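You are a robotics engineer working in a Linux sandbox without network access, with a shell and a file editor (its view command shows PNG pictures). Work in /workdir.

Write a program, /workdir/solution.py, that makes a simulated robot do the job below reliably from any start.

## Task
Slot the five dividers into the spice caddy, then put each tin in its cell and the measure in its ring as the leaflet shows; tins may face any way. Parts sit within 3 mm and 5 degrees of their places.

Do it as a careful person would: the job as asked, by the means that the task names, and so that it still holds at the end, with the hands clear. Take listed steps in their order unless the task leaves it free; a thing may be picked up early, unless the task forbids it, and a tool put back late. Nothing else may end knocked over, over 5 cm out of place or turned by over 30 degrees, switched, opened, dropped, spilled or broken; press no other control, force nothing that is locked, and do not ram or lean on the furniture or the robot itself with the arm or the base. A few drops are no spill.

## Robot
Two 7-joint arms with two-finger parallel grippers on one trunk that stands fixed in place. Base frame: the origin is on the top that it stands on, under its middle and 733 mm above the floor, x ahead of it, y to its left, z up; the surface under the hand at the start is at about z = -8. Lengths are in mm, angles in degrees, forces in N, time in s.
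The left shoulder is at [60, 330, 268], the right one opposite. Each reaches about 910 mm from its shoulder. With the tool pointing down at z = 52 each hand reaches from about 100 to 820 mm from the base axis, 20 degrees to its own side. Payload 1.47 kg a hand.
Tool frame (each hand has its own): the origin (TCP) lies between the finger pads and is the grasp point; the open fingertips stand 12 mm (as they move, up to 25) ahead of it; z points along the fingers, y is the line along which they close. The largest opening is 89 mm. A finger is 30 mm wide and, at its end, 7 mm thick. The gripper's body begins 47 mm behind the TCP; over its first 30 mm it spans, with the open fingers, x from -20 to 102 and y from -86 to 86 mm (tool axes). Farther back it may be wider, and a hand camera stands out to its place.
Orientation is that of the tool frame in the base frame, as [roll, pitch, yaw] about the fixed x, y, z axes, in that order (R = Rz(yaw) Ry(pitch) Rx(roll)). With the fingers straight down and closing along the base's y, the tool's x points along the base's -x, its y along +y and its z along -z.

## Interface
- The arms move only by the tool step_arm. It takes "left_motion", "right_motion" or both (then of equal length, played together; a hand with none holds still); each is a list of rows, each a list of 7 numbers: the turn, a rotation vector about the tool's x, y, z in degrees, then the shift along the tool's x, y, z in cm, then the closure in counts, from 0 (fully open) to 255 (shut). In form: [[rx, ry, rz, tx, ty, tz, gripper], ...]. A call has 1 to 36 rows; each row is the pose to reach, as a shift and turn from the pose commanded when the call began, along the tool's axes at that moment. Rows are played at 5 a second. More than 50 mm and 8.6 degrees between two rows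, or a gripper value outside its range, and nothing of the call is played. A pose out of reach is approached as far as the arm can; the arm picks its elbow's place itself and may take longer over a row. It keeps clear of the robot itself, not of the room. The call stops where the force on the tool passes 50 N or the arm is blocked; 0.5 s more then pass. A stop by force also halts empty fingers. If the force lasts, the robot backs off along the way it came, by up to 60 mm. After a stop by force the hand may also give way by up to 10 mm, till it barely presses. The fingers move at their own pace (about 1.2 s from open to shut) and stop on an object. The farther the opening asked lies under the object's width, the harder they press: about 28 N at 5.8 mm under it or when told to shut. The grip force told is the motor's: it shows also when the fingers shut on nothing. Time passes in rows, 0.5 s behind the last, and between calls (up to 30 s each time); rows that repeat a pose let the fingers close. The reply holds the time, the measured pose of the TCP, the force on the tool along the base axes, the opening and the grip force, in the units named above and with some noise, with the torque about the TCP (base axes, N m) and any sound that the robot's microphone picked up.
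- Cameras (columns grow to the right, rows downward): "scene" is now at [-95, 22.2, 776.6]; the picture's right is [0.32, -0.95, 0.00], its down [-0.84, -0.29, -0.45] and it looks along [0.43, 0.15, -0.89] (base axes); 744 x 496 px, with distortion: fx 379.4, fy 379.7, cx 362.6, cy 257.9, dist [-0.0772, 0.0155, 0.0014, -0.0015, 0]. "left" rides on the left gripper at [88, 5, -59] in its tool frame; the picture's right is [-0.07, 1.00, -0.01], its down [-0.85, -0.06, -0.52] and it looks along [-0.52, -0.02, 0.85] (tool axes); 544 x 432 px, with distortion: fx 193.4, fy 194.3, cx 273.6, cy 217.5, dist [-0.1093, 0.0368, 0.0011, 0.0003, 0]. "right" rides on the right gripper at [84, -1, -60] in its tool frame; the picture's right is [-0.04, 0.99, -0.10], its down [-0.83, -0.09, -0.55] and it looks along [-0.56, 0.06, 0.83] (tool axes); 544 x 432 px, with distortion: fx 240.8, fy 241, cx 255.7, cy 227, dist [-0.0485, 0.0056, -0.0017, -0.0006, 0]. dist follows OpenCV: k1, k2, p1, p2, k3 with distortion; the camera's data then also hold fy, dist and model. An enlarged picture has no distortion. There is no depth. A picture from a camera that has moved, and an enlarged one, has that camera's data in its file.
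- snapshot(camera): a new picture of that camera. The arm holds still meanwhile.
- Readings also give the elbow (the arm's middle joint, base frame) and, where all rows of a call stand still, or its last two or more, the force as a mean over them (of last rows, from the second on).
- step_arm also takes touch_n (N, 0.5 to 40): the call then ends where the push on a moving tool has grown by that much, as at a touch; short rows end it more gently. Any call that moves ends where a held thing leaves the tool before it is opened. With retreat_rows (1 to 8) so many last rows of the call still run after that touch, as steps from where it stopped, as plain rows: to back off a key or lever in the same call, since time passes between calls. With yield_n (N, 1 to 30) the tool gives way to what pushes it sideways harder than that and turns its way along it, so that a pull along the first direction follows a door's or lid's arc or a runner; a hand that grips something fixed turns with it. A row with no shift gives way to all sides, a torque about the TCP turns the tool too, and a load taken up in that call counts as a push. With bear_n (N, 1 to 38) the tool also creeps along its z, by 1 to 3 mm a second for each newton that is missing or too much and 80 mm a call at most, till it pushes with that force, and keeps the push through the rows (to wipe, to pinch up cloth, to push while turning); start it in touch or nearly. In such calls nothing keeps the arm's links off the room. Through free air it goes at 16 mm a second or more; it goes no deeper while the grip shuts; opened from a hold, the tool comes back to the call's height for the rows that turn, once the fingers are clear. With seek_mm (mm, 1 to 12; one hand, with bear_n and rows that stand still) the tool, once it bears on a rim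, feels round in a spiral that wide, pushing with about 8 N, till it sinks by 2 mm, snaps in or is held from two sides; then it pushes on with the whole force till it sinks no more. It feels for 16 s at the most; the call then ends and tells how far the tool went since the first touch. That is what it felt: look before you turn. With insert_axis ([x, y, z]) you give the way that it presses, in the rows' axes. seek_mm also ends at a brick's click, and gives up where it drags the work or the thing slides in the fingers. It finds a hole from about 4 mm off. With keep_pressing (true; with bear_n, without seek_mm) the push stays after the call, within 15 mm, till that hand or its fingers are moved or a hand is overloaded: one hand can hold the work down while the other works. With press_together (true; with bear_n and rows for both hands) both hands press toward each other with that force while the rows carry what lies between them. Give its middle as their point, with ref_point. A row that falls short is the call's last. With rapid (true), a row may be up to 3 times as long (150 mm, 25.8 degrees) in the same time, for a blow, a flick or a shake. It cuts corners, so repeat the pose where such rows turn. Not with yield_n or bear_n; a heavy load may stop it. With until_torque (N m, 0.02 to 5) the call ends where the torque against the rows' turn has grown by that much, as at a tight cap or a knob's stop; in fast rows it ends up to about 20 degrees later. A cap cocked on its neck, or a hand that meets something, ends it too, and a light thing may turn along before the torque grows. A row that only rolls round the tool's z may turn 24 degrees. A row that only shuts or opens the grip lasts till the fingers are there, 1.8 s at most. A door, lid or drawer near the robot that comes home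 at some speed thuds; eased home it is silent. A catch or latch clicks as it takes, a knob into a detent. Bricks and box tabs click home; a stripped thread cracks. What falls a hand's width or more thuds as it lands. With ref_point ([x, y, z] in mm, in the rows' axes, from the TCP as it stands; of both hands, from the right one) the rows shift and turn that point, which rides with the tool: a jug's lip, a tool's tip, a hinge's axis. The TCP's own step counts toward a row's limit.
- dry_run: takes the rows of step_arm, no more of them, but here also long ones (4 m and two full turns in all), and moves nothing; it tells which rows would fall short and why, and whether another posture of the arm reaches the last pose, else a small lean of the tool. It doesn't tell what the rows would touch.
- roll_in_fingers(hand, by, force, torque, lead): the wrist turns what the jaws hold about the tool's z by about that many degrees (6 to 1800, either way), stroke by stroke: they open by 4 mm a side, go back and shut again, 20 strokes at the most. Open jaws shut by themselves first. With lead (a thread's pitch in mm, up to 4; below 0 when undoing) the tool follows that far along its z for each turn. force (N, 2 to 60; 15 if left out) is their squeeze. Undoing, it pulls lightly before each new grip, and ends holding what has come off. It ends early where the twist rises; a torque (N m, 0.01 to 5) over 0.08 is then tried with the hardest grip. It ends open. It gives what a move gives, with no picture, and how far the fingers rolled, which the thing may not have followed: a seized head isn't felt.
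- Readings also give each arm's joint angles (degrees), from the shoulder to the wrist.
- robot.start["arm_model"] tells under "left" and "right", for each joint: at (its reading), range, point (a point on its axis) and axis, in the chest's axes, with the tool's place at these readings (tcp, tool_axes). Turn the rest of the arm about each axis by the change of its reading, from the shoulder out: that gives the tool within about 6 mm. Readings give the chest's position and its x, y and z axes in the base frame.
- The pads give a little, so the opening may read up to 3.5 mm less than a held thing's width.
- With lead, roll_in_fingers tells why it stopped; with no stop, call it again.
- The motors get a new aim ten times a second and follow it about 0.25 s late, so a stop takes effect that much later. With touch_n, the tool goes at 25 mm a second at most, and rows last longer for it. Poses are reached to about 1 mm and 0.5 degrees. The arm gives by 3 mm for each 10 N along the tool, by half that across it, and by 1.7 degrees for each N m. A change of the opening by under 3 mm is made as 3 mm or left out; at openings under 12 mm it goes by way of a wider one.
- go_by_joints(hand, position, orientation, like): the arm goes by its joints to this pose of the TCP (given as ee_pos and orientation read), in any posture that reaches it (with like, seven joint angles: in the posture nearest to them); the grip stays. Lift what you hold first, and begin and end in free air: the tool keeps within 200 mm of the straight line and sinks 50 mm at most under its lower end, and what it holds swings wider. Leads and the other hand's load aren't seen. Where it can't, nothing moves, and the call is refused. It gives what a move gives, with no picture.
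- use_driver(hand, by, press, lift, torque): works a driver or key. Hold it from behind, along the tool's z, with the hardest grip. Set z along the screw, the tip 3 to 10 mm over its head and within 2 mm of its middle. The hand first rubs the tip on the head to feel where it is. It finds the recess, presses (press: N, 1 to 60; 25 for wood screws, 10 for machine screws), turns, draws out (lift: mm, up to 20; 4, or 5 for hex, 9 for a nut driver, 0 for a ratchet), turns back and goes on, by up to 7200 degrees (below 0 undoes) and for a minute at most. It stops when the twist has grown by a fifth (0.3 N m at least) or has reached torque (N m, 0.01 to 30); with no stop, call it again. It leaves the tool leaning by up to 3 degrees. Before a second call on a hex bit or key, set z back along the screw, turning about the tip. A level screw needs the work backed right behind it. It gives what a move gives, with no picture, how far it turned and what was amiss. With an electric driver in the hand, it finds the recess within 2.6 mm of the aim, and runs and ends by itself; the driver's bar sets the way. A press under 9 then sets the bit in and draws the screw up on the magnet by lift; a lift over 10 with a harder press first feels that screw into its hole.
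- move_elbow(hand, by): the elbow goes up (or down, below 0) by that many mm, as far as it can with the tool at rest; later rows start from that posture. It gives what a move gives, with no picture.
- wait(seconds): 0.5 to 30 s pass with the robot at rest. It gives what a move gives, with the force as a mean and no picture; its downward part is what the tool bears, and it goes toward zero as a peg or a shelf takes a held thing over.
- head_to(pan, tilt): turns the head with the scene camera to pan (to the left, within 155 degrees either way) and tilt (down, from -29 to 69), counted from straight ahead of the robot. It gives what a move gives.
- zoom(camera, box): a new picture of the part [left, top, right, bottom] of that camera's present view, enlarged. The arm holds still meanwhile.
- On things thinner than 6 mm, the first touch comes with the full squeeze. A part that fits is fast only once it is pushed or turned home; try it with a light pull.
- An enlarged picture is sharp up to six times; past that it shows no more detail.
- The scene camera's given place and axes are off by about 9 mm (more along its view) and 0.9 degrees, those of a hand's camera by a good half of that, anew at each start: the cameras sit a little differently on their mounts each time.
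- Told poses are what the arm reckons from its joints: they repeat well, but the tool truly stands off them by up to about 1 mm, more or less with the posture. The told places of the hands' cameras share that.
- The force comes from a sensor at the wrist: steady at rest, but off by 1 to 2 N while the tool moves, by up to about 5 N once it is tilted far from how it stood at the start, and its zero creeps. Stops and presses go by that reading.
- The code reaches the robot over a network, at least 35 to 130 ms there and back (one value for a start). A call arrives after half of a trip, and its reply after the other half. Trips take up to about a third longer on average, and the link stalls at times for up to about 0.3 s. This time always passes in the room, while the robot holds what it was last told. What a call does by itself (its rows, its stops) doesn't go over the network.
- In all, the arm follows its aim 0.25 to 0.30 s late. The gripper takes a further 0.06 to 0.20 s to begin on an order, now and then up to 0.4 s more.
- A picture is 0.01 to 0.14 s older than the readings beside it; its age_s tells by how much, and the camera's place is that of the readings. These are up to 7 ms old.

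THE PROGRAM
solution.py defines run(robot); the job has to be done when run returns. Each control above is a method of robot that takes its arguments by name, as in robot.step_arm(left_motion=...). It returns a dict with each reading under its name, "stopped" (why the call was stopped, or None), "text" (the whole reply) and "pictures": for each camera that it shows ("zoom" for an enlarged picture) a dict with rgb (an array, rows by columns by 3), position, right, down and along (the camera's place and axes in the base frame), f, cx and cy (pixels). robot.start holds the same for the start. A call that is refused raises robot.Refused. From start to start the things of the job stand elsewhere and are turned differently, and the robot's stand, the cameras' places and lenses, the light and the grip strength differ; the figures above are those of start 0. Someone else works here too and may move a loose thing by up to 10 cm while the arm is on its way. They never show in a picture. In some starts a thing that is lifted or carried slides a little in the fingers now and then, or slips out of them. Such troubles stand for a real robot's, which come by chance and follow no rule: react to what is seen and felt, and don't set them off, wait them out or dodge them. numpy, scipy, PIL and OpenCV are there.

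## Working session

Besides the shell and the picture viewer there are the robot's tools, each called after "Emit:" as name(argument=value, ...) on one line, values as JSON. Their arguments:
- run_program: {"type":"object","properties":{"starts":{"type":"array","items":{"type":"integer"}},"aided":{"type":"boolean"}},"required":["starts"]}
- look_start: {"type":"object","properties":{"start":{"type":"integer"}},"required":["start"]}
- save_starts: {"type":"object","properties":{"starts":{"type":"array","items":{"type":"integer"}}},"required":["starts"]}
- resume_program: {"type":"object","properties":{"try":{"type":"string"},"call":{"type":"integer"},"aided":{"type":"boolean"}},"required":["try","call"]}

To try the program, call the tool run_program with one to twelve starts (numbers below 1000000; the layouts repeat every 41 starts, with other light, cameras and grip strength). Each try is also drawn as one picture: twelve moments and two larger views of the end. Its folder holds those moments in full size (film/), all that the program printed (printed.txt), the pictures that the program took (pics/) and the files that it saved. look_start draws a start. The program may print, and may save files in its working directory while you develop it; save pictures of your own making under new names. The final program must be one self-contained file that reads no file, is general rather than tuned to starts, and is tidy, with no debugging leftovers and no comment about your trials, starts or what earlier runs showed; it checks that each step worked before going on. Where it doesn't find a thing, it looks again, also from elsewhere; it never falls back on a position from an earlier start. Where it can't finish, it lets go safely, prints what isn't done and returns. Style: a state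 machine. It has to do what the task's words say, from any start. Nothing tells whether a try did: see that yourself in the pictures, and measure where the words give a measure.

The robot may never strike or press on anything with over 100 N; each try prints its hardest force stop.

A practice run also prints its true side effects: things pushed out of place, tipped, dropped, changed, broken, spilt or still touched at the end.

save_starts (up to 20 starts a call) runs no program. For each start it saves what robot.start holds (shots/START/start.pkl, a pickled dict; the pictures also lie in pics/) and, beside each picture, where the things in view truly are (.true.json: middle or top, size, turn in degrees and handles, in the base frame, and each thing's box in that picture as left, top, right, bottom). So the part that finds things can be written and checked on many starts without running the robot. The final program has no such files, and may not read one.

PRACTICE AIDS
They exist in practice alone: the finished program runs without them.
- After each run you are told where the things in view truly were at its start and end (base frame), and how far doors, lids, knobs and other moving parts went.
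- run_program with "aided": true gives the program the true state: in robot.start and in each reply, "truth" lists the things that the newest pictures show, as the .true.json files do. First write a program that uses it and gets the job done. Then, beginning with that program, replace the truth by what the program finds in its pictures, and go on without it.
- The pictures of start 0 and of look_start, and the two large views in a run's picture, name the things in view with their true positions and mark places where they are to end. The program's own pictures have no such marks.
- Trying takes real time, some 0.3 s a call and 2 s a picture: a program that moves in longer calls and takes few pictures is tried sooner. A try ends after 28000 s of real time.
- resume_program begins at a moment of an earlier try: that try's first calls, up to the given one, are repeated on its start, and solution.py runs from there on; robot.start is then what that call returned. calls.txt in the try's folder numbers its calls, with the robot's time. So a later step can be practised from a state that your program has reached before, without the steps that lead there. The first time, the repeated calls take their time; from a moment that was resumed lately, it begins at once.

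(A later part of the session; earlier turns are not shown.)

```bash
cd /workdir && cat src/60_planning.py && cat dev/lib.py dev/ed.py dev/l.sh
```

```text
# ---------------------------------------------------------------- planning

Transfer = namedtuple("Transfer", "cost arm part hold pick goal place final")
DETOUR = 10.0
RECEIVING, STAND_OFF = 36.0, 60.0


def hover(room, poses, boxes, least=20.0):
    """The poses drawn up, square to the closing line, till the boxes are at carrying height."""
    closing = axes_of(poses)[..., 1]
    way = UP - closing * closing[..., 2:]
    raised = np.array(poses)
    raised[..., :3] += way / way[..., 2:] * np.maximum(3 - room.headroom(poses, boxes), least)[..., None]
    return raised


def best_grip(room, arm, part, hold, obstacles, gap=SNUG):
    """The cost and the pose of the best way for the arm to have that hold on the part where it is.

    Plans ask for a wider gap than is needed to carry them out, as things never stand quite where they were seen.
    """
    poses = arm.unwound(part.tool_poses(hold, part.SPINS))
    hand, loaded = hand_boxes(hold.opening), loaded_boxes(hold.opening, hold)
    poses = poses[(np.abs(poses[:, 5]) < part.MOST_ROLL - gap) & (axes_of(poses)[:, 2, 2] < -gap / 30)
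                  & (lowest(poses, hand) > min(room.table + gap, part.middle[2] - 11))]
    if len(poses):
        poses = poses[room.usable(arm, poses, hand, gap)]
    if len(poses):
        poses = poses[room.usable(arm, hover(room, poses, loaded), loaded, gap)]
    if not len(poses):
        return np.inf, None
    gaps, joints = clearance(poses, hand, obstacles), arm.kinematics.solve(poses)[0]
    costs = (20 * np.exp(-gaps / 2) + 20 * np.exp(-room.leeway(arm, joints, hand) / 10) + np.abs(poses[:, 5]) / 8
             + (arm.twist(poses) / 110) ** 2 + (np.maximum(np.abs(joints[:, 0]) - 85, 0) / 8) ** 2)
    for failed in room.failed_grips:
        costs += 15 * np.exp(-(apart(poses, failed) + norm(wrap(poses - failed, 180)[:, 3:])) / 50)
    costs[gaps < gap / 3 - 3] = np.inf
    return costs.min(), poses[np.argmin(costs)] if costs.min() < np.inf else None


def cheapest(transfers):
    return min(filter(None, transfers), key=lambda transfer: transfer.cost, default=None)


def plan_transfer(room, part, goals, arms, final=True):
    """The best way for one of the arms to take the part to one of the goals in one grip, or None.

    goals maps seats or spots to what each costs.
    """
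    best, least = None, np.inf
    ends = {goal: goal.part(room.caddy) for goal in goals}
    obstacles = {end: room.without([part]).low_things(end.place) for end in (part, *ends.values())}
    ways = [(cost + (arm is not room.working), arm, hold) for arm in arms for cost, hold in part.holds()]
    for cost, arm, hold in sorted(ways, key=lambda way: way[0]):
        if cost + min(goals.values(), default=np.inf) + 1 >= least:
            break
        pick_cost, pick = best_grip(room, arm, part, hold, obstacles[part])
        for goal, end in ends.items():
            total = cost + pick_cost + goals[goal]
            if total < least:
                place_cost, place = best_grip(room, arm, end, hold, obstacles[end])
                if total + place_cost < least:
                    least = total + place_cost
                    best = Transfer(least, arm, part, hold, pick, goal, place, final)
    return best


def plan_stopover(room, part, seat=None, allowed=bool):
    """A transfer that stands the part in a free place; if a seat is given, in one from which it can go on to it."""
    goals = {}
    for goal in room.free_places(part):
        placed = goal.part(room.caddy)
        onward = seat and plan_transfer(room.without([part]), placed, {seat: 0}, room.arms)
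        if allowed(placed) and (onward or not seat):
            hindrance = 7 - goal.step if goal in room.seats else DETOUR * room.caddy.covers(placed.middle)
            goals[goal] = DETOUR + (onward.cost if seat else 0) + hindrance
    return plan_transfer(room, part, goals, room.arms, final=False)


def meeting(room, giver, hold, next_hold):
    """Poses for both hands, in free air, at which each has its hold on the same part; or None."""
    taker, best = room.other(giver), (np.inf, None)
    ways = np.array(list(itertools.product((400, 500, 600), [0], room.table + np.array([210, 320]),
                                           range(-120, 121, 30), (0, 25, -25), (0, 20, -20, 45, -45, 70, -70))))
    for beside in hold.tool_poses(next_hold, hold.SPINS):
        if clearance([beside], hand_boxes(RECEIVING), hand_surface(hand_boxes(hold.opening + 10)))[0] < 15:
            continue
        partners = pose_from(ways[:, :3] + axes_of(ways) @ beside[:3], axes_of(ways) @ axes_of(beside))
        pairs = np.stack([giver.unwound(ways), taker.unwound(partners)], 1)[np.abs(partners[:, 5]) < 80]
        for (i, arm, held), back in itertools.product(((0, giver, hold), (1, taker, next_hold)), (0, STAND_OFF)):
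            pairs = pairs[room.clear(arm, drawn_back(pairs[:, i], back), loaded_boxes(RECEIVING, held))]
            if not len(pairs):
                break
        for pair in pairs:
            joints = [arm.kinematics.solve([pose])[0] for arm, pose in zip((giver, taker), pair)]
            (middles, radii), (others, _) = giver.kinematics.balls(joints[0]), taker.kinematics.balls(joints[1])
            gap = np.min(norm(middles[0, :, None] - others[0]) - radii[:, None] - radii)
            cost = np.abs(np.array(joints)[:, 0, [4, 6]]).max() + pair[0, 2] / 5 - min(gap, 120)
            if gap > 40 and cost < best[0]:
                best = cost, pair
    return best[1]


def passed_on(room, part, giver, grips, onwards):
    """The best transfer by which the giver, with one of the grips, holds a part out for one of the onward transfers."""
    options = sorted(itertools.product(grips, filter(None, onwards)), key=lambda pair: pair[0][0] + pair[1].cost)
    for (cost, hold, pick), onward in options[:300]:
        poses = meeting(room, giver, hold, onward.hold)
        if poses is not None:
            return Transfer(cost + onward.cost, giver, part, hold, pick, onward._replace(pick=poses[1]), poses[0], False)
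    return None


def plan_handover(room, part, givers):
    """A transfer that lifts a flat divider by its edges and passes it on; the other hand may have to pass it back."""
    def grips(arm, placed, holds):
        obstacles = room.without([part]).low_things(placed.place)
        found = [(cost, hold, *best_grip(room, arm, placed, hold, obstacles)) for cost, hold in holds]
        return [(cost + extra, hold, pose) for cost, hold, extra, pose in found if pose is not None]

    def seatings(arm):
        return [Transfer(cost, arm, part, hold, None, seat, place, True) for seat in room.empty_seats(type(part))
                for cost, hold, place in grips(arm, seat.part(room.caddy), part.holds())]

    def by_way_of(giver, taker):
        relays = [(cost + DETOUR, hold, None) for cost, hold in part.holds() if abs(hold.place[0]) > 40]
        onwards = seatings(taker) or [passed_on(room, part, taker, relays, seatings(giver))]
        return passed_on(room, part, giver, grips(giver, part, part.edge_holds()), onwards)

    return cheapest(by_way_of(giver, room.other(giver)) for giver in givers)


def plan_righting(room, part):
    """A transfer that stands a lying part up, or that first lays it down where this is easier."""
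    def by_way_of(goal):
        first = plan_transfer(room, part, {goal: DETOUR / 2}, room.arms, final=False)
        onward = first and plan_stopover(room.without([part]), goal.part(room.caddy))
        return onward and first._replace(cost=first.cost + onward.cost)

    if isinstance(part, Divider) and part.lies:
        return plan_handover(room, part, room.arms)
    direct = plan_stopover(room, part)
    if not part.lies or direct and direct.cost < 2.8 * DETOUR:
        return direct
    relays = filter(None, map(by_way_of, room.free_places(part, range(0, 360, 45))))
    return cheapest([direct, *itertools.islice(relays, 8)])


def plan_clearing(room, part):
    """A transfer of a neighbour that touches the part or keeps the hand from it."""
    unhindered = plan_righting(room.without(room.parts), part)

    def gap(other):
        if unhindered is None:
            return part.gap_to(other) - 4
        return clearance([unhindered.pick], hand_boxes(unhindered.hold.opening), other.surface())[0]

    return cheapest(plan_stopover(room, other, allowed=lambda placed: gap(placed) > placed.WIDTH / 2 + 5)
                    for other in room.without([part]).parts if gap(other) < 2)


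def rightings(room, kind):
    """Transfers toward standing up the parts of a kind that have fallen, or whose lids can't be seen."""
    for part in room.loose(kind):
        if part.lies or part in room.unidentified():
            righting = plan_righting(room, part)
            if righting is None or righting.cost > 3.5 * DETOUR:
                yield plan_clearing(room, part)
            yield righting


def plan_for(room, seat):
    """The next transfer toward filling the seat, or None."""
    parts, intruders = room.parts_for(seat), room.in_the_way(seat.part(room.caddy))
    for intruder in intruders:
        if intruder not in parts:
            return plan_stopover(room, intruder)
    direct = cheapest(plan_transfer(room, part, {seat: 0}, room.arms) for part in intruders or parts)
    if direct and direct.cost < 1.5 * DETOUR:
        return direct
    return cheapest([direct] + [plan_stopover(room, part, seat) for part in intruders or parts])


def plans(room):
    """Transfers toward the leaflet's next step, the likeliest first; None for those that can't be made.

    Fallen tins come first, so that their lids can be told apart; fallen dividers last, when there is more room.
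    """
    kind, step = room.empty_seats()[0].kind, room.empty_seats()[0].step
    source = np.mean([part.middle for part in room.loose(kind)] or [room.caddy.place], 0)
    shoulder = room.nearest_arm(source).kinematics.shoulder
    seats = sorted((seat for seat in room.empty_seats() if seat.step == step),
                   key=lambda seat: -apart(seat.part(room.caddy).place, shoulder))
    ways = [rightings(room, kind), (plan_for(room, seat) for seat in seats)]
    clearings = (plan_clearing(room, part) for seat in seats for part in room.parts_for(seat))
    return itertools.chain(*(ways[::-1] if issubclass(kind, Divider) else ways), clearings)


import sys,glob,json,pickle,os,time
sys.path.insert(0,'/workdir/dev')
from mont import mont
from PIL import Image
for _f in sorted(glob.glob('/workdir/src/*.py')): exec(compile(open(_f).read(),_f,'exec'))
np.set_printoptions(precision=2,suppress=True,linewidth=200)
def log(*a): print(*a)
def loadpic(f):
    d=json.load(open(f[:-4]+'.json')); d['rgb']=np.array(Image.open(f).convert('RGB')); return d
def show(ims,n=3,f='/tmp/m.png'):
    o=[]
    for i in ims:
        i=np.asarray(i)
        if i.ndim==2: i=np.dstack([(i-i.min())/(np.ptp(i.astype(float))+1e-9)*255]*3) if i.dtype!=bool else np.dstack([i*255]*3)
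        o.append(np.clip(i,0,255).astype('u1'))
    Image.fromarray(mont(o,n)).save(f)
def draw(view,pts,im=None,col=(255,0,0),sc=1,r=0):
    if im is None:
        im=cv2.resize(view.rgb*(0.6+0.4*view.free[...,None]),None,fx=sc,fy=sc,interpolation=cv2.INTER_CUBIC).clip(0,255).astype('u1')
    for p in view.project(np.reshape(pts,(-1,3))):
        p=(p+.5)*sc-.5
        if np.abs(p).max()<1e4: cv2.circle(im,(int(round(p[0])),int(round(p[1]))),r,col,-1)
    return im
def label(im,t,pos=(3,14),col=(255,0,0),s=.5):
    im=np.ascontiguousarray(np.clip(im,0,255).astype('u1')); cv2.putText(im,str(t),(int(pos[0]),int(pos[1])),0,s,col,1); return im
def record(run):
    """list of (name,kw,reply) with rgb file names filled in"""
    run=run if '/' in run else '/workdir/runs/'+run
    f=open(run+'/rec.pkl','rb'); R=[]
    while True:
        try: R.append(pickle.load(f))
        except EOFError: break
    files=sorted(glob.glob(run+'/pics/*.png'),key=lambda x:int(os.path.basename(x).split('_')[0]))
    by={}
    for x in files: by.setdefault(os.path.basename(x)[:-4].split('_')[1],[]).append(x)
    need={}
    for n,kw,r in R:
        if isinstance(r,dict):
            for k,p in r['pictures'].items(): need.setdefault(k,[]).append(p)
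    for k in need:
        if len(need[k])!=len(by.get(k,[])): print('pic count',k,len(need[k]),len(by.get(k,[])))
        for p,x in zip(need[k][::-1],by.get(k,[])[::-1]): p['file']=x
    return R
def full(r):
    r=dict(r); r['pictures']={k:dict(p,rgb=np.array(Image.open(p['file']).convert('RGB'))) for k,p in r['pictures'].items()}
    return r
def truth(s):
    th={}
    for k in (s%41,s%41+41):
      for c in ['scene','left','right']:
        f=f'/workdir/shots/{k}/pics/000_{c}.true.json'
        if os.path.exists(f):
            for t in json.load(open(f))['things']:
                if not any(u['name']==t['name'] and apart(u['centre'],t['centre'])<5 for u in th.values()): th[len(th)]=t
    return list(th.values())
class Fake:
    class Refused(Exception): pass
def views_of(run,mounts=None):
    """arms and the hand views of a recorded run; each view has .side .pose .call .opening"""
    R=record(run); r=Fake(); r.start=full(R[0][2]); V=[]; f=f'/workdir/runs/{run}/first.txt'; n=int(open(f).read()) if os.path.exists(f) else 0
    arms={a.side:a for a in state(run,n,r).room.arms} if n else {s:Arm(r,s) for s in('left','right')}
    for name,kw,rep in R[1:]:
        if not isinstance(rep,dict): continue
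        n+=1
        for s,a in arms.items():
            if s+'_ee_pos' in rep: a.read(rep)
        if name in('snapshot','zoom') and kw['camera'] in arms:
            a=arms[kw['camera']]; V.append(Lazy(a,rep,n,name))
    return arms,V
class Lazy:
    def __init__(s,a,rep,n,name): s.arm=a; s.side=a.side; s.pose=a.pose.copy(); s.opening=a.opening; s.rep=rep; s.call=n; s.name=name
    def __call__(s):
        a=s.arm; p=list(full(s.rep)['pictures'].values())[0]; a.pose,a.opening=s.pose,s.opening
        a.robot.snapshot=lambda camera:{'pictures':{camera:p}}
        v=a.look(); v.call=s.call; v.side=s.side; v.pose=s.pose; return v
def true_caddy(s):
    t=[t for t in truth(s) if t['name'].startswith('bamboo')][0]; k=t['size'][0]/300
    return at_height(t['centre']-20*k*heading(t['yaw']),t['foot_top_z'][1]),t['yaw'],k,t['foot_top_z'][0]
S7=[1,3,4,8,10,13,16,22,28,29,30,37]
import re
def calibrated(run,key='calibrated'):
    arms,L=views_of(run); cad={}
    for l in open(f'/workdir/runs/{run}/log.txt'):
        if '] '+key in l:
            side=l.split()[3]; n=[float(x) for x in re.findall(r'-?\d+\.?\d*',l.split(side)[1])]
            arms[side].mount=np.array(n[-6:]); cad[side]=Caddy(n[1:4],turn_by(UP*n[4]),n[5]/100)
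    return arms,{l.call:l for l in L},cad
def grid(im,n):
    im=im.copy(); im[::n,::4]=(0,0,255); im[::4,::n]=(0,0,255); return im
def ray(v,px):
    K=np.array([[v.focal[0],0,v.centre[0]],[0,v.focal[1],v.centre[1]],[0,0,1]])
    u=cv2.undistortPoints(np.array([[px]],float),K,v.distortion)[0,0]; return unit(v.axes@np.r_[u,1])
def tri(*a):
    A=np.zeros((3,3));b=np.zeros(3)
    for v,px in a: d=ray(v,px); M=np.eye(3)-np.outer(d,d); A+=M; b+=M@v.place
    return np.linalg.solve(A,b)
NAMES='caraway cayenne cinnamon fennel garlic juniper nigella oregano paprika poppy sumac turmeric'.split()
def true_room(s):
    r=Fake(); r.start=pickle.load(open(f'/workdir/shots/{s}/start.pkl','rb')); room=Room(r)
    p,yaw,k,tz=true_caddy(s); room.caddy=Caddy(p,turn_by(UP*yaw),k)
    f=f'/workdir/dev/leaf{s}.pkl'
    if not os.path.exists(f):
        V=[View(r.start['pictures']['scene'])]+[a.lens for a in room.arms]
        L=find_leaflet(V,room.caddy,tz); pickle.dump(L and (L.place,L.axes),open(f,'wb'))
    L=pickle.load(open(f,'rb')); room.leaflet=L and Leaflet(*L,1.0); sg=1 if tz>-90 else -1
    if not L or abs(wrap(room.leaflet.yaw+90*sg))>16: room.leaflet=Leaflet(at_height(p+[190*sg,0,0],tz),turn_by(-90*sg*UP),1.0)
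    for t in truth(s):
        kind=Tin if t['name'].endswith(' tin') else LongDivider if 'long' in t['name'] else ShortDivider if 'short' in t['name'] else Measure if 'measure' in t['name'] else None
        if kind:
            ax=turn_by(UP*t['yaw'])@turn_by([0,t['tilt'],0]); q=kind(t['centre']+ax[:,2]*kind.HEIGHT*k/2,ax,k); q.true=t['name']; room.parts.append(q)
    room.seats=list_seats(NAMES)
    return room

import io,zlib
class _U(pickle.Unpickler):
    def persistent_load(s,p): return globals()[p[1]] if p[0]=='c' else s.robot if p[0]=='r' else np.zeros(p[1],np.float32)
def states(run):
    f=open(f'/workdir/runs/{run}/states.pkl','rb'); S=[]
    while True:
        try: S.append(pickle.load(f))
        except EOFError: return S
def state(run,call,robot=None):
    """the job as it was when it last entered a state at or before that call"""
    n,name,b=[s for s in states(run) if s[0]<=call][-1]
    u=_U(io.BytesIO(zlib.decompress(b))); u.robot=robot or Fake(); job=Job.__new__(Job); job.__dict__.update(u.load()); job.entered=(n,name); return job
_VC={}
def view_at(run,call):
    """job and calibrated view of the picture taken at that call"""
    if run not in _VC: _VC[run]={l.call:l for l in views_of(run)[1]}
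    l=_VC[run][call]; job=state(run,call-1); arm=[a for a in job.room.arms if a.side==l.side][0]; l.arm=arm
    return job,arm,l()
def outline_on(v,things,sc=1,cols=((255,0,0),(0,255,0),(0,80,255))):
    im=None
    for t,c in zip(things,itertools.cycle(cols)):
        p,_,_,sh=map(np.concatenate,zip(*t.outline(t.local(v.place)))); im=draw(v,t.world(p[sh]),im,c,sc,1)
    return im
Transfer.__new__.__defaults__=(True,)

def replay(run,end,quiet=True):
    global log
    view_at(run,end); V=[view_at(run,c) for c in [c for c in _VC[run] if c<=end][-3:]]; job,arm,_=V[0]; V=[v[2] for v in V]
    l=[x for x in open(f'/workdir/runs/{run}/log.txt') if x.startswith(f'[{end} ') and 'scanned' in x][0]
    g=np.array([float(x) for x in l.split('[')[2].split(']')[0].split()])
    log=lambda *a: print(*[round(float(x),2) if isinstance(x,float) else x for x in a]) if a[0]=='scanned' or not quiet else None
    return job,arm,V,g
def scan_ends(run): return [int(x[1:].split()[0]) for x in open(f'/workdir/runs/{run}/log.txt') if 'scanned' in x]
def up(run,upto):
    job=state(run,upto)
    if not hasattr(job.room,'lifted'): job.room.lifted=[state(run,n).transfer.part for n,name,_ in states(run) if name=='grasp' and n<upto]
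    return job
def sh(t): print(t and (round(float(t.cost),1),t.arm.side,t.part.name,t.pick,t.place,type(t.goal).__name__,t.hold.place))
Arm.zero=np.zeros((2,3))
"""helpers for editing the sources"""
import re,glob
def _file(key): return glob.glob(f'/workdir/src/{key}*.py')[0]
def sub(key,a,b):
    f=_file(key); s=open(f).read(); assert s.count(a)==1,(s.count(a),a); open(f,'w').write(s.replace(a,b))
def redef(key,name,text,nth=0):
    """replace def/class `name` (with its body) by text"""
    f=_file(key); L=open(f).read().split('\n')
    i=[k for k,l in enumerate(L) if re.match(rf'\s*(def|class) {name}\b',l)][nth]
    ind=len(L[i])-len(L[i].lstrip()); j=i+1
    while j<len(L) and (not L[j].strip() or len(L[j])-len(L[j].lstrip())>ind): j+=1
    while not L[j-1].strip(): j-=1
    if text.strip(): L[i:j]=text.strip('\n').split('\n')
    else: del L[i-1:j+(ind==0)]
    open(f,'w').write('\n'.join(L))
#!/bin/bash
# l.sh run pattern [width] [from] [to]
grep -E "$2" /workdir/runs/$1/log.txt | sed -E 's/ +/ /g; s/\[ /[/g; s/ \]/]/g; s/np\.int64//g; s/^\[([0-9]+) [0-9]+s\]/\1/; s/True/T/g; s/False/F/g; s/([0-9]{2}\.[0-9])[0-9]/\1/g; s/\b0\.([0-9])/.\1/g' | awk -v a=${4:-0} -v b=${5:-99999} '$1+0>=a && $1+0<=b' | cut -c1-${3:-150}
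```

```bash
cd /workdir && cat src/25_things.py
```

```text
# ---------------------------------------------------------------- things

def box_surface(low, high, step):
    ticks = [np.linspace(a, b, int(np.ceil((b - a) / step)) + 1) for a, b in zip(low, high)]
    grid = np.stack(np.meshgrid(*ticks), -1).reshape(-1, 3)
    return grid[np.any((grid == low) | (grid == high), 1)]


def straight_edge(a, b, normal, shown, count):
    a, b = np.array(a, float), np.array(b, float)
    return (np.linspace(a, b, count), np.tile(normal, (count, 1)), np.tile(unit(b - a), (count, 1)),
            np.full(count, shown))


class Thing:
    """A rigid thing. Its shape is given in its own axes at nominal size."""
    tone, hidden_below = None, -np.inf

    def __init__(self, place, axes, scale):
        self.place, self.axes, self.scale = np.array(place, float), axes, scale

    @property
    def yaw(self):
        return bearing(self.axes[:, 0])

    def world(self, points):
        return self.place + np.asarray(points) @ self.axes.T * self.scale

    def local(self, points):
        return (np.asarray(points) - self.place) @ self.axes / self.scale

    def put(self, place, axes):
        other = copy.copy(self)
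        other.place, other.axes = place, axes
        return other

    def nudged(self, change):
        """A copy that is shifted along, and turned about, its own axes, and grown by a percentage."""
        other = self.put(self.place + self.axes @ change[:3], self.axes @ turn_by(change[3:6]))
        other.scale = self.scale * (1 + change[6] / 100)
        return other

    def edges_in(self, view, reach):
        points, normals, tangents, shown = map(np.concatenate, zip(*self.outline(self.local(view.place))))
        places = self.world(points)
        return points, Edges(view, places, normals @ self.axes.T, tangents @ self.axes.T,
                             shown & (places[:, 2] > self.hidden_below), reach, self.tone)

    def fitted(self, views, spread, reaches):
        """The thing moved so that its outline fits the pictures, and the share of it that does.

        spread tells how far each figure of nudged() may stray. Six more entries let the
        camera's mount vary too; the views then keep the corrected mount.
        """
        spread = np.r_[spread, np.zeros(13 - len(spread))]
        free, mounts = spread > 0, [view.mount for view in views]

        def varied(values):
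            change = np.zeros(13)
            change[free] = values
            if free[7:].any():
                for view, mount in zip(views, mounts):
                    view.remount(mount + change[7:])
            return self.nudged(change)

        def misses(values):
            thing = varied(values)
            return np.concatenate([edges.misses(thing.world(points)) for points, edges in matches])

        def cost(values):
            miss = misses(values) / max(0.25, reach / 6)
            return np.r_[np.sign(miss) * np.sqrt(np.log1p(miss * miss)), values / spread[free]]

        best = np.zeros(free.sum())
        for reach in reaches:
            matches = [varied(best).edges_in(view, reach) for view in views]
            if sum(edges.found.sum() for _, edges in matches) < 8:
                return self, 0.0
            best = least_squares(cost, best, max_nfev=15).x
        grain = np.concatenate([edges.grain[edges.found] for _, edges in matches])
        good = np.sum(np.abs(misses(best)) < np.maximum(reaches[-1] / 2, 0.9 * grain))
        return varied(best), good / max(sum(edges.in_sight.sum() for _, edges in matches), 20)


class Caddy(Thing):
    """Its origin is the middle of its rim; the ring is at the +x end, on the -y side."""
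    tone = staticmethod(warm_lightness)
    HALF_X, HALF_Y, HEIGHT, DEPTH = 130.0, 100.0, 38.0, 28.0
    RING, RING_RADIUS = np.array([149.0, -60.0, -15.5]), 20.0
    CELLS = np.array([(x, y, 0.0) for y in (60, 0, -60) for x in (-90, -30, 30, 90)])

    def outline(self, eye):
        x, y = self.HALF_X, self.HALF_Y
        for s in (1, -1):
            yield straight_edge((s * x, 6 - y, 0), (s * x, y - 6, 0), (s, 0, 0), s * eye[0] < x, 32)
            yield straight_edge((6 - x, s * y, 0), (x - 6, s * y, 0), (0, s, 0), s * eye[1] < y, 40)

    def count_by_side(self, points):
        """How many of these points of its outline lie on its ends, and how many on its long sides."""
        ends = np.sum(np.abs(points[:, 0]) == self.HALF_X)
        return ends, len(points) - ends

    def sides_in_sight(self, view):
        points, normals, _, shown = map(np.concatenate, zip(*self.outline(self.local(view.place))))
        free = view.sample(self.world([points + 2 * normals, points - 2 * normals]))[1].all(0)
        return self.count_by_side(points[shown & free])

    def sides_borne_out(self, view):
        points, edges = self.edges_in(view, 1.5)
        return self.count_by_side(points[edges.found][np.abs(edges.misses(self.world(points))) < 1])

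    def corners(self, margin=0.0):
        return self.world(box_corners(np.array([(-130, -100, -self.HEIGHT), (130, 100, 0)]), margin))

    def covers(self, point, margin=0.0):
        return bool(np.all(np.abs(self.local(point)[:2]) < np.array([self.HALF_X, self.HALF_Y]) + margin))

    def surface(self):
        x, y = self.HALF_X, self.HALF_Y
        rims = [box_surface((k - x, k - y, -20), (x - k, y - k, 20), 5) for k in (0, 10)]
        return self.world(np.concatenate([rim[rim[:, 2] == 0] for rim in rims]
                                         + [self.RING + self.RING_RADIUS * spokes(24)]))


class Leaflet(Thing):
    """A sheet that leans back on a stand. The origin is the middle of its foot; x is its right."""
    tone = staticmethod(lightness)
    HALF, LENGTH = 210.0, 297.0
    SLOPE, FACING = np.array([0, 0.5, 0.866]), np.array([0, -0.866, 0.5])

    def sheet(self, middle, half, step):
        """A patch on the sheet, upright as it is read."""
        return Patch(self.world([middle[0], 0, 0] + middle[1] * self.SLOPE), half, step,
                     self.axes[:, 0] * self.scale, -self.axes @ self.SLOPE * self.scale)

    def faces(self, view):
        return unit(self.local(view.place) - 100 * self.SLOPE) @ self.FACING > 0.25

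    def outline(self, eye):
        shown = eye @ self.FACING > 0
        yield straight_edge((5 - self.HALF, 0, 0), (self.HALF - 5, 0, 0), -self.SLOPE, shown, 30)
        for s in (1, -1):
            foot = np.array([s * self.HALF, 0, 0])
            yield straight_edge(foot + 5 * self.SLOPE, foot + 290 * self.SLOPE, (s, 0, 0), shown, 30)

    def surface(self):
        return self.sheet((0, self.LENGTH / 2), (self.HALF, self.LENGTH / 2), 10).points.reshape(-1, 3)


class Part(Thing):
    """A thing that goes into the caddy. Its origin is the middle of its top.

    SPINS are the turns about its z that leave it as it was. To come and go, the fingers
    open by SLACK on each side of it.
    """
    name, HEIGHT, WIDTH, SPINS, SLACK, MOST_ROLL = "", 0.0, 0.0, (), 4.0, 22.0
    colour = None

    @property
    def middle(self):
        return self.world(-UP * self.HEIGHT / 2)

    @property
    def foot(self):
        return at_height(self.middle, self.surface()[:, 2].min())

    @property
    def lean(self):
        return np.degrees(np.arccos(np.clip(self.axes[2, 2], -1, 1)))

    @property
    def lies(self):
        return self.lean > 45

    @property
    def span(self):
        """Of a hold, which is a part in a tool's frame: how far it keeps the fingers apart."""
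        return np.ptp(self.surface()[:, 1])

    @property
    def opening(self):
        return self.span + 2 * self.SLACK

    def surroundings(self, margin=20.0):
        return self.surface()[:, None] + margin * spokes(4)

    def gap_to(self, other):
        return cKDTree(self.surface()).query(other.surface())[0].min()

    def overlaps(self, other):
        return np.min(norm(self.core()[:, None] - other.core())) < 0.4 * (self.WIDTH + other.WIDTH)

    def held(self, tilt, depth, offset=0.0):
        """The part in the frame of a tool that grips it at that tilt, so deep and so far off its middle.

        The part's x points from its middle toward the grip.
        """
        axes = axes_of(make_pose(np.zeros(3), 180 * (offset < 0), tilt)).T
        pads = (tip_lead(self.WIDTH * self.scale) - 6) * UP
        return self.put(pads - axes @ [abs(offset), 0, 6 - depth + min(abs(tilt), 30) / 10], axes)

    def tool_poses(self, hold, spins):
        """Where a tool stands that has this hold on the part, for each of the spins."""
        axes = self.axes @ Rotation.from_rotvec(np.outer(spins, UP), degrees=True).as_matrix() @ hold.axes.T
        return pose_from(self.place - axes @ hold.place, axes)

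    def spun_like(self, other):
        """The part with the spin that brings its x nearest to the other's."""
        turns = [self.axes @ turn_by(spin * UP) for spin in self.SPINS]
        return self.put(self.place, max(turns, key=lambda axes: axes[:, 0] @ other.axes[:, 0]))


class Divider(Part):
    """Its length lies along x."""
    HEIGHT, WIDTH, SPINS, SLACK, MOST_ROLL = 28.0, 6.0, (0, 180), 3.2, 45.0
    HALF, BEVEL, GRIP_OFFSETS, NOTCHES, NOTCHED_EDGE = 0.0, 0.0, (), (), 1

    def core(self):
        return self.world(np.linspace(-self.HALF, self.HALF, 50)[:, None] * [1, 0, 0] - UP * self.HEIGHT / 2)

    def grip_offsets(self):
        return [0] + [side * offset for offset in self.GRIP_OFFSETS for side in (1, -1)]

    def holds(self):
        """The ways to hold it, with their costs."""
        for tilt, depth, offset in itertools.product((0, 12, -12, 24, -24, 36), (17, 7), self.grip_offsets()):
            yield abs(tilt) / 8 + (17 - depth) / 3 + abs(offset) / 20, self.held(tilt, depth, offset * self.scale)

    def edge_holds(self):
        """The ways to hold it by its edges, just as it lies, with their costs."""
        for tilt, turn, offset in itertools.product((0, 14, -14, 28), (0, 180), self.grip_offsets()):
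            axes = axes_of(make_pose(np.zeros(3), self.yaw + turn, tilt))
            section = self.world([(offset, y * self.WIDTH, z * self.HEIGHT) for y in (0.5, -0.5) for z in (0, -1)])
            tips = np.array([-15 * np.sign(tilt), 0, tip_lead(self.HEIGHT) - 1])
            tcp = at_height(section.mean(0), section[:, 2].min()) - axes @ tips
            yield abs(tilt) / 4 + abs(offset) / 30, self.put((self.place - tcp) @ axes, axes.T @ self.axes)

    def instead_of(self, other, yaws):
        """A list with the divider as it would stand where another part stood, if there is room for it."""
        fits = isinstance(other, Divider) and not other.lies and other.HALF >= self.HALF
        return [self.put(other.place, other.axes)] if fits else []

    def located(self, views):
        """Fits it where it is thought to be. A fit counts only as far as the pictures show its ends or notches.

        If it lies flat, the notches also tell which edge is its top.
        """
        if not self.lies:
            part, share = self.fitted(views, [8, 4, 1.5, 0, 0.5, 3], (6, 4, 3))
            return part, share * (part.borne_out(views, lambda x, z: np.abs(x) == self.HALF).sum() >= 3)
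        part, _ = self.fitted(views, [10, 8, 4, 12, 3, 4], (8, 4, 2.5))
        turned = part.put(part.world(-self.HEIGHT * UP), part.axes @ turn_by([0, 180, 0]))
        fits = []
        for way in (self, part, turned):
            way, share = way.fitted(views, [5, 3, 2, 12, 1, 2], (4, 3, 2))
            notches = way.borne_out(views, lambda x, z: (np.abs(x) < self.HALF) & (z % self.HEIGHT > 0))
            fits.append((way, (share + notches.sum() / max(len(notches), 10)) / 2))
        return max(fits, key=lambda fit: fit[1])

    def borne_out(self, views, chosen):
        """For each chosen point of its outline that is in sight, whether the pictures show an edge there."""
        matches = [self.edges_in(view, 2) for view in views]
        return np.concatenate([edges.found[edges.in_sight & chosen(*points.T[::2])] for points, edges in matches])

    def notch_edges(self, eye):
        y, middle, way = np.sign(eye[1]) * self.WIDTH / 2, -self.HEIGHT / 2, self.NOTCHED_EDGE
        for x, s in itertools.product(self.NOTCHES, (1, -1)):
            side = np.array([x + 3.5 * s, y, middle])
            yield straight_edge(side + 3 * way * UP, side + 10 * way * UP, (-s, 0, 0), True, 3)
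            yield straight_edge((x, y, middle), (x + s, y, middle), (0, 0, way), True, 1)

    def outline(self, eye):
        x, y, z = self.HALF, self.WIDTH / 2, self.HEIGHT
        for s, t in itertools.product((1, -1), repeat=2):
            level = z * (t - 1) / 2
            top, face, end = t * (eye[2] - level) > 0, s * eye[1] > y, t * eye[0] > x
            yield straight_edge((5 - x, s * y, level), (x - 5, s * y, level), (0, s, t), top != face, 30)
            yield straight_edge((t * x, s * y, -6), (t * x, s * y, 6 - z), (t, s, 0),
                                face != end and abs(eye[1]) > 0.3 * abs(eye[2]), 4)
            level = min(level, -self.BEVEL)
            yield straight_edge((s * x, -0.5, level), (s * x, 0.5, level), (s, 0, t), top != (s * eye[0] > x), 4)
        if self.lies:
            yield from self.notch_edges(eye)

    def surface(self):
        corner = np.array([self.HALF, self.WIDTH / 2, 0])
        return self.world(box_surface(-corner - self.HEIGHT * UP, corner, 6))


class LongDivider(Divider):
    name, HALF, BEVEL, GRIP_OFFSETS = "long divider", 124.5, 2.0, (30, 80, 112)
    NOTCHES, NOTCHED_EDGE = (-60, 0, 60), 1


class ShortDivider(Divider):
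    name, HALF, GRIP_OFFSETS = "short divider", 94.5, (8, 30, 54, 62, 82)
    NOTCHES, NOTCHED_EDGE = (-30, 30), -1


def lying_toward(yaw):
    return turn_by(UP * yaw) @ turn_by([0, 90, 0])


class Cylinder(Part):
    """TOLERANCE is how far off the middle of its seat it may be seen to stand."""
    SPINS, GRIP_DEPTH, TOLERANCE = np.arange(0, 360, 7.5), 17.0, 2.4

    def core(self):
        return self.middle[None]

    def holds(self):
        """The ways to hold it, with their costs: by its top, or from the side by its middle."""
        for tilt in (0, 12, -12, 24, -24, 36, -36, 46, -46, 56, 66):
            yield abs(tilt) / 8, self.held(tilt, self.GRIP_DEPTH, self.off_the_ground(tilt))
        for side, tilt in itertools.product((90, -90) if self.lies else (), (0, 15, -15, 30)):
            yield abs(tilt) / 8, self.held(side + tilt, self.HEIGHT / 2 + 6, self.off_the_ground(side + tilt))

    def off_the_ground(self, tilt):
        """The offset of a grip that keeps the fingers' corners clear of what it lies on."""
        overhang = np.abs(heading(tilt)) @ [15, 6, 0] - (self.WIDTH / 2 - 5)
        return -np.sign(tilt) * max(overhang, 0) if self.lies else 0.0

    def instead_of(self, other, yaws):
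        """The cylinder as it would stand, or lie toward each of the yaws, where another one was."""
        if not isinstance(other, Cylinder):
            return []
        if not yaws:
            return [self.put(other.foot + self.HEIGHT * self.scale * UP, np.eye(3))]
        middle = other.foot + self.WIDTH * self.scale / 2 * UP
        return [self.put(middle + self.HEIGHT * self.scale / 2 * heading(yaw), lying_toward(yaw)) for yaw in yaws]

    def located(self, views):
        """Fits it where it is thought to be.

        If it is thought to be upright, it takes a clearly better fit to raise or tip it. A lean needs two pictures.
        """
        spread, reaches = [5, 5, 2, 8, 8], (6, 3, 1.6)
        if self.lies:
            return self.fitted(views, spread, reaches)
        best = self.put(self.place, np.eye(3)).fitted(views, [5, 5, 0.3], reaches)
        if len(views) == 1 and best[1] < 0.8:
            nearby = (best[0].put(best[0].place + shift, np.eye(3)) for shift in 3.5 * spokes(8))
            rival = max((guess.fitted(views, [3, 3, 0.3], (2, 1.6)) for guess in nearby), key=lambda fit: fit[1])
            best = rival if rival[1] > best[1] + 0.2 else best
        tries = [(best[0], spread[:3])] if best[1] < 0.9 else []
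        if len(views) > 1:
            tips = 13 * spokes(6) if best[1] < 0.8 else []
            tries += [(self, spread)] + [(best[0].nudged(np.r_[0, 0, 0, tip, 0]), spread) for tip in tips]
        head_start = 0.06 if self.lean < 15 else -0.15
        for guess, freedom in tries:
            part, share = guess.fitted(views, freedom, reaches)
            if not 0 < part.lean < 4 and share > best[1] + head_start * (best[0].lean == 0):
                best = part, share
        return best

    def located_in_hand(self, view):
        """Fits it as it hangs under the camera; if it has slid in the fingers, from several guesses."""
        spread, reaches = [1.5, 1, 2, 0, 0.7], (3, 1.6)
        fits = [self.fitted([view], spread, reaches)]
        if fits[0][1] < 0.8:
            for x, z, pitch in itertools.product((0, 5, -5), (0, -5, -10), (0, 8, -8)):
                part, share = self.nudged(np.array([x, 0, z, 0, pitch, 0, 0])).fitted([view], [3, 1, 3, 0, 4], reaches)
                fits.append((part, share - 0.1))
        return max(fits, key=lambda fit: fit[1])

    @staticmethod
    def circle(eye, radius, z, shown, sense=1):
        """shown(facing) picks the points by how squarely the wall below them faces the eye."""
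        normals = spokes(36)
        points = radius * normals + z * UP
        facing = np.sum(unit(eye - points) * normals, 1)
        return points, sense * normals, np.cross(UP, normals), shown(facing)

    @staticmethod
    def flanks(eye, radius, top, bottom):
        off = norm(eye[:2])
        for s in (1, -1):
            normal = heading(bearing(eye) + s * np.degrees(np.arccos(min(radius / off, 1))))
            yield straight_edge(radius * normal + top * UP, radius * normal + bottom * UP, normal,
                                off > radius + 0.2 * abs(eye[2]), 6)

    def surface(self):
        rings = [self.WIDTH / 2 * spokes(32) - depth * UP for depth in np.linspace(0, self.HEIGHT, 9)]
        return self.world(np.concatenate(rings + [self.WIDTH / 4 * spokes(8)]))


class Tin(Cylinder):
    name, HEIGHT, WIDTH, WALL_DEPTH, LABEL = "tin", 56.0, 44.5, 35.0, (24.3, 47.3)

    @staticmethod
    def wall_tone(colours):
        return colours.min(-1) / 200

    def outline(self, eye):
        yield self.circle(eye, self.WIDTH / 2, -1, lambda facing: facing * np.sign(eye[2]) < 0.02)
        yield self.circle(eye, self.WIDTH / 2, -13.6, lambda facing: facing > norm(eye) / 800)
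        for depth in self.LABEL:
            yield self.circle(eye, self.WIDTH / 2 - 0.45, -depth, lambda facing: facing > 0.12)
        yield from self.flanks(eye, self.WIDTH / 2 - 0.45, -27, -44)

    def lid(self):
        grid = Patch(np.zeros(3), 18, 0.5).points
        return self.world(grid[norm(grid) < 18])

    def lid_colour(self, view):
        """The lid's colour in a picture, or None if it isn't in sight.

        Its lightness is judged by its lettering, which is white on dark lids and dark on light ones.
        """
        colours, seen = view.sample(self.lid())
        if seen.mean() < 0.8 or unit(self.local(view.place))[2] < 0.3:
            return None
        colours = colours[seen] / view.tint
        low, middle, high = np.percentile(colours.mean(1), [3, 50, 97])
        white = np.percentile(colours.max(1), 97) * (1 + 0.25 * (high - middle) / (high - low + 1))
        return np.median(colours, 0) * 240 / white


class Measure(Cylinder):
    name, HEIGHT, WIDTH, WALL_DEPTH, BORE = "measure", 40.0, 28.5, 20.0, 22.9
    GRIP_DEPTH, TOLERANCE = 14.0, 3.0

    @staticmethod
    def wall_tone(colours):
        return 1.5 * (colours[..., 1] - colours[..., 2]) / (colours[..., 1] + 10)

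    def outline(self, eye):
        yield self.circle(eye, self.WIDTH / 2, 0, lambda facing: (facing > 0) | (eye[2] > 0))
        yield self.circle(eye, self.BORE / 2, 0, lambda facing: np.full(36, unit(eye)[2] > 0.4), -1)
        yield self.circle(eye, self.WIDTH / 2, 1.5 - self.HEIGHT, lambda facing: facing > 0.3)
        yield from self.flanks(eye, self.WIDTH / 2, -8, 5 - self.HEIGHT)


class Seat:
    """A place in the caddy that a step of the leaflet fills. foot is the spot on which the part stands."""

    def __init__(self, step, name, kind, foot, yaw=0.0, colour=None):
        self.step, self.name, self.kind, self.colour = step, name, kind, colour
        self.foot, self.yaw = at_height([*foot[:2], 0], -Caddy.DEPTH), yaw
        self.filled = False

    def part(self, caddy):
        top = caddy.world(self.foot + self.kind.HEIGHT * UP)
        return self.kind(top, caddy.axes @ turn_by(self.yaw * UP), caddy.scale)


class Spot:
    """A level place where a part can stay for a while."""

    def __init__(self, placed):
        self.placed = placed

    def part(self, caddy):
        return self.placed


def list_seats(colours):
    return ([Seat(1, f"long divider {i + 1}", LongDivider, (0, y)) for i, y in enumerate((30, -30))]
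            + [Seat(2, f"short divider {i + 1}", ShortDivider, (x, 0), 90) for i, x in enumerate((-60, 0, 60))]
            + [Seat(3 + i // 4, f"tin {i % 4 + 1} of row {i // 4 + 1}", Tin, cell, colour=colour)
               for i, (cell, colour) in enumerate(zip(Caddy.CELLS, colours))]
            + [Seat(6, "measure", Measure, Caddy.RING)])
```

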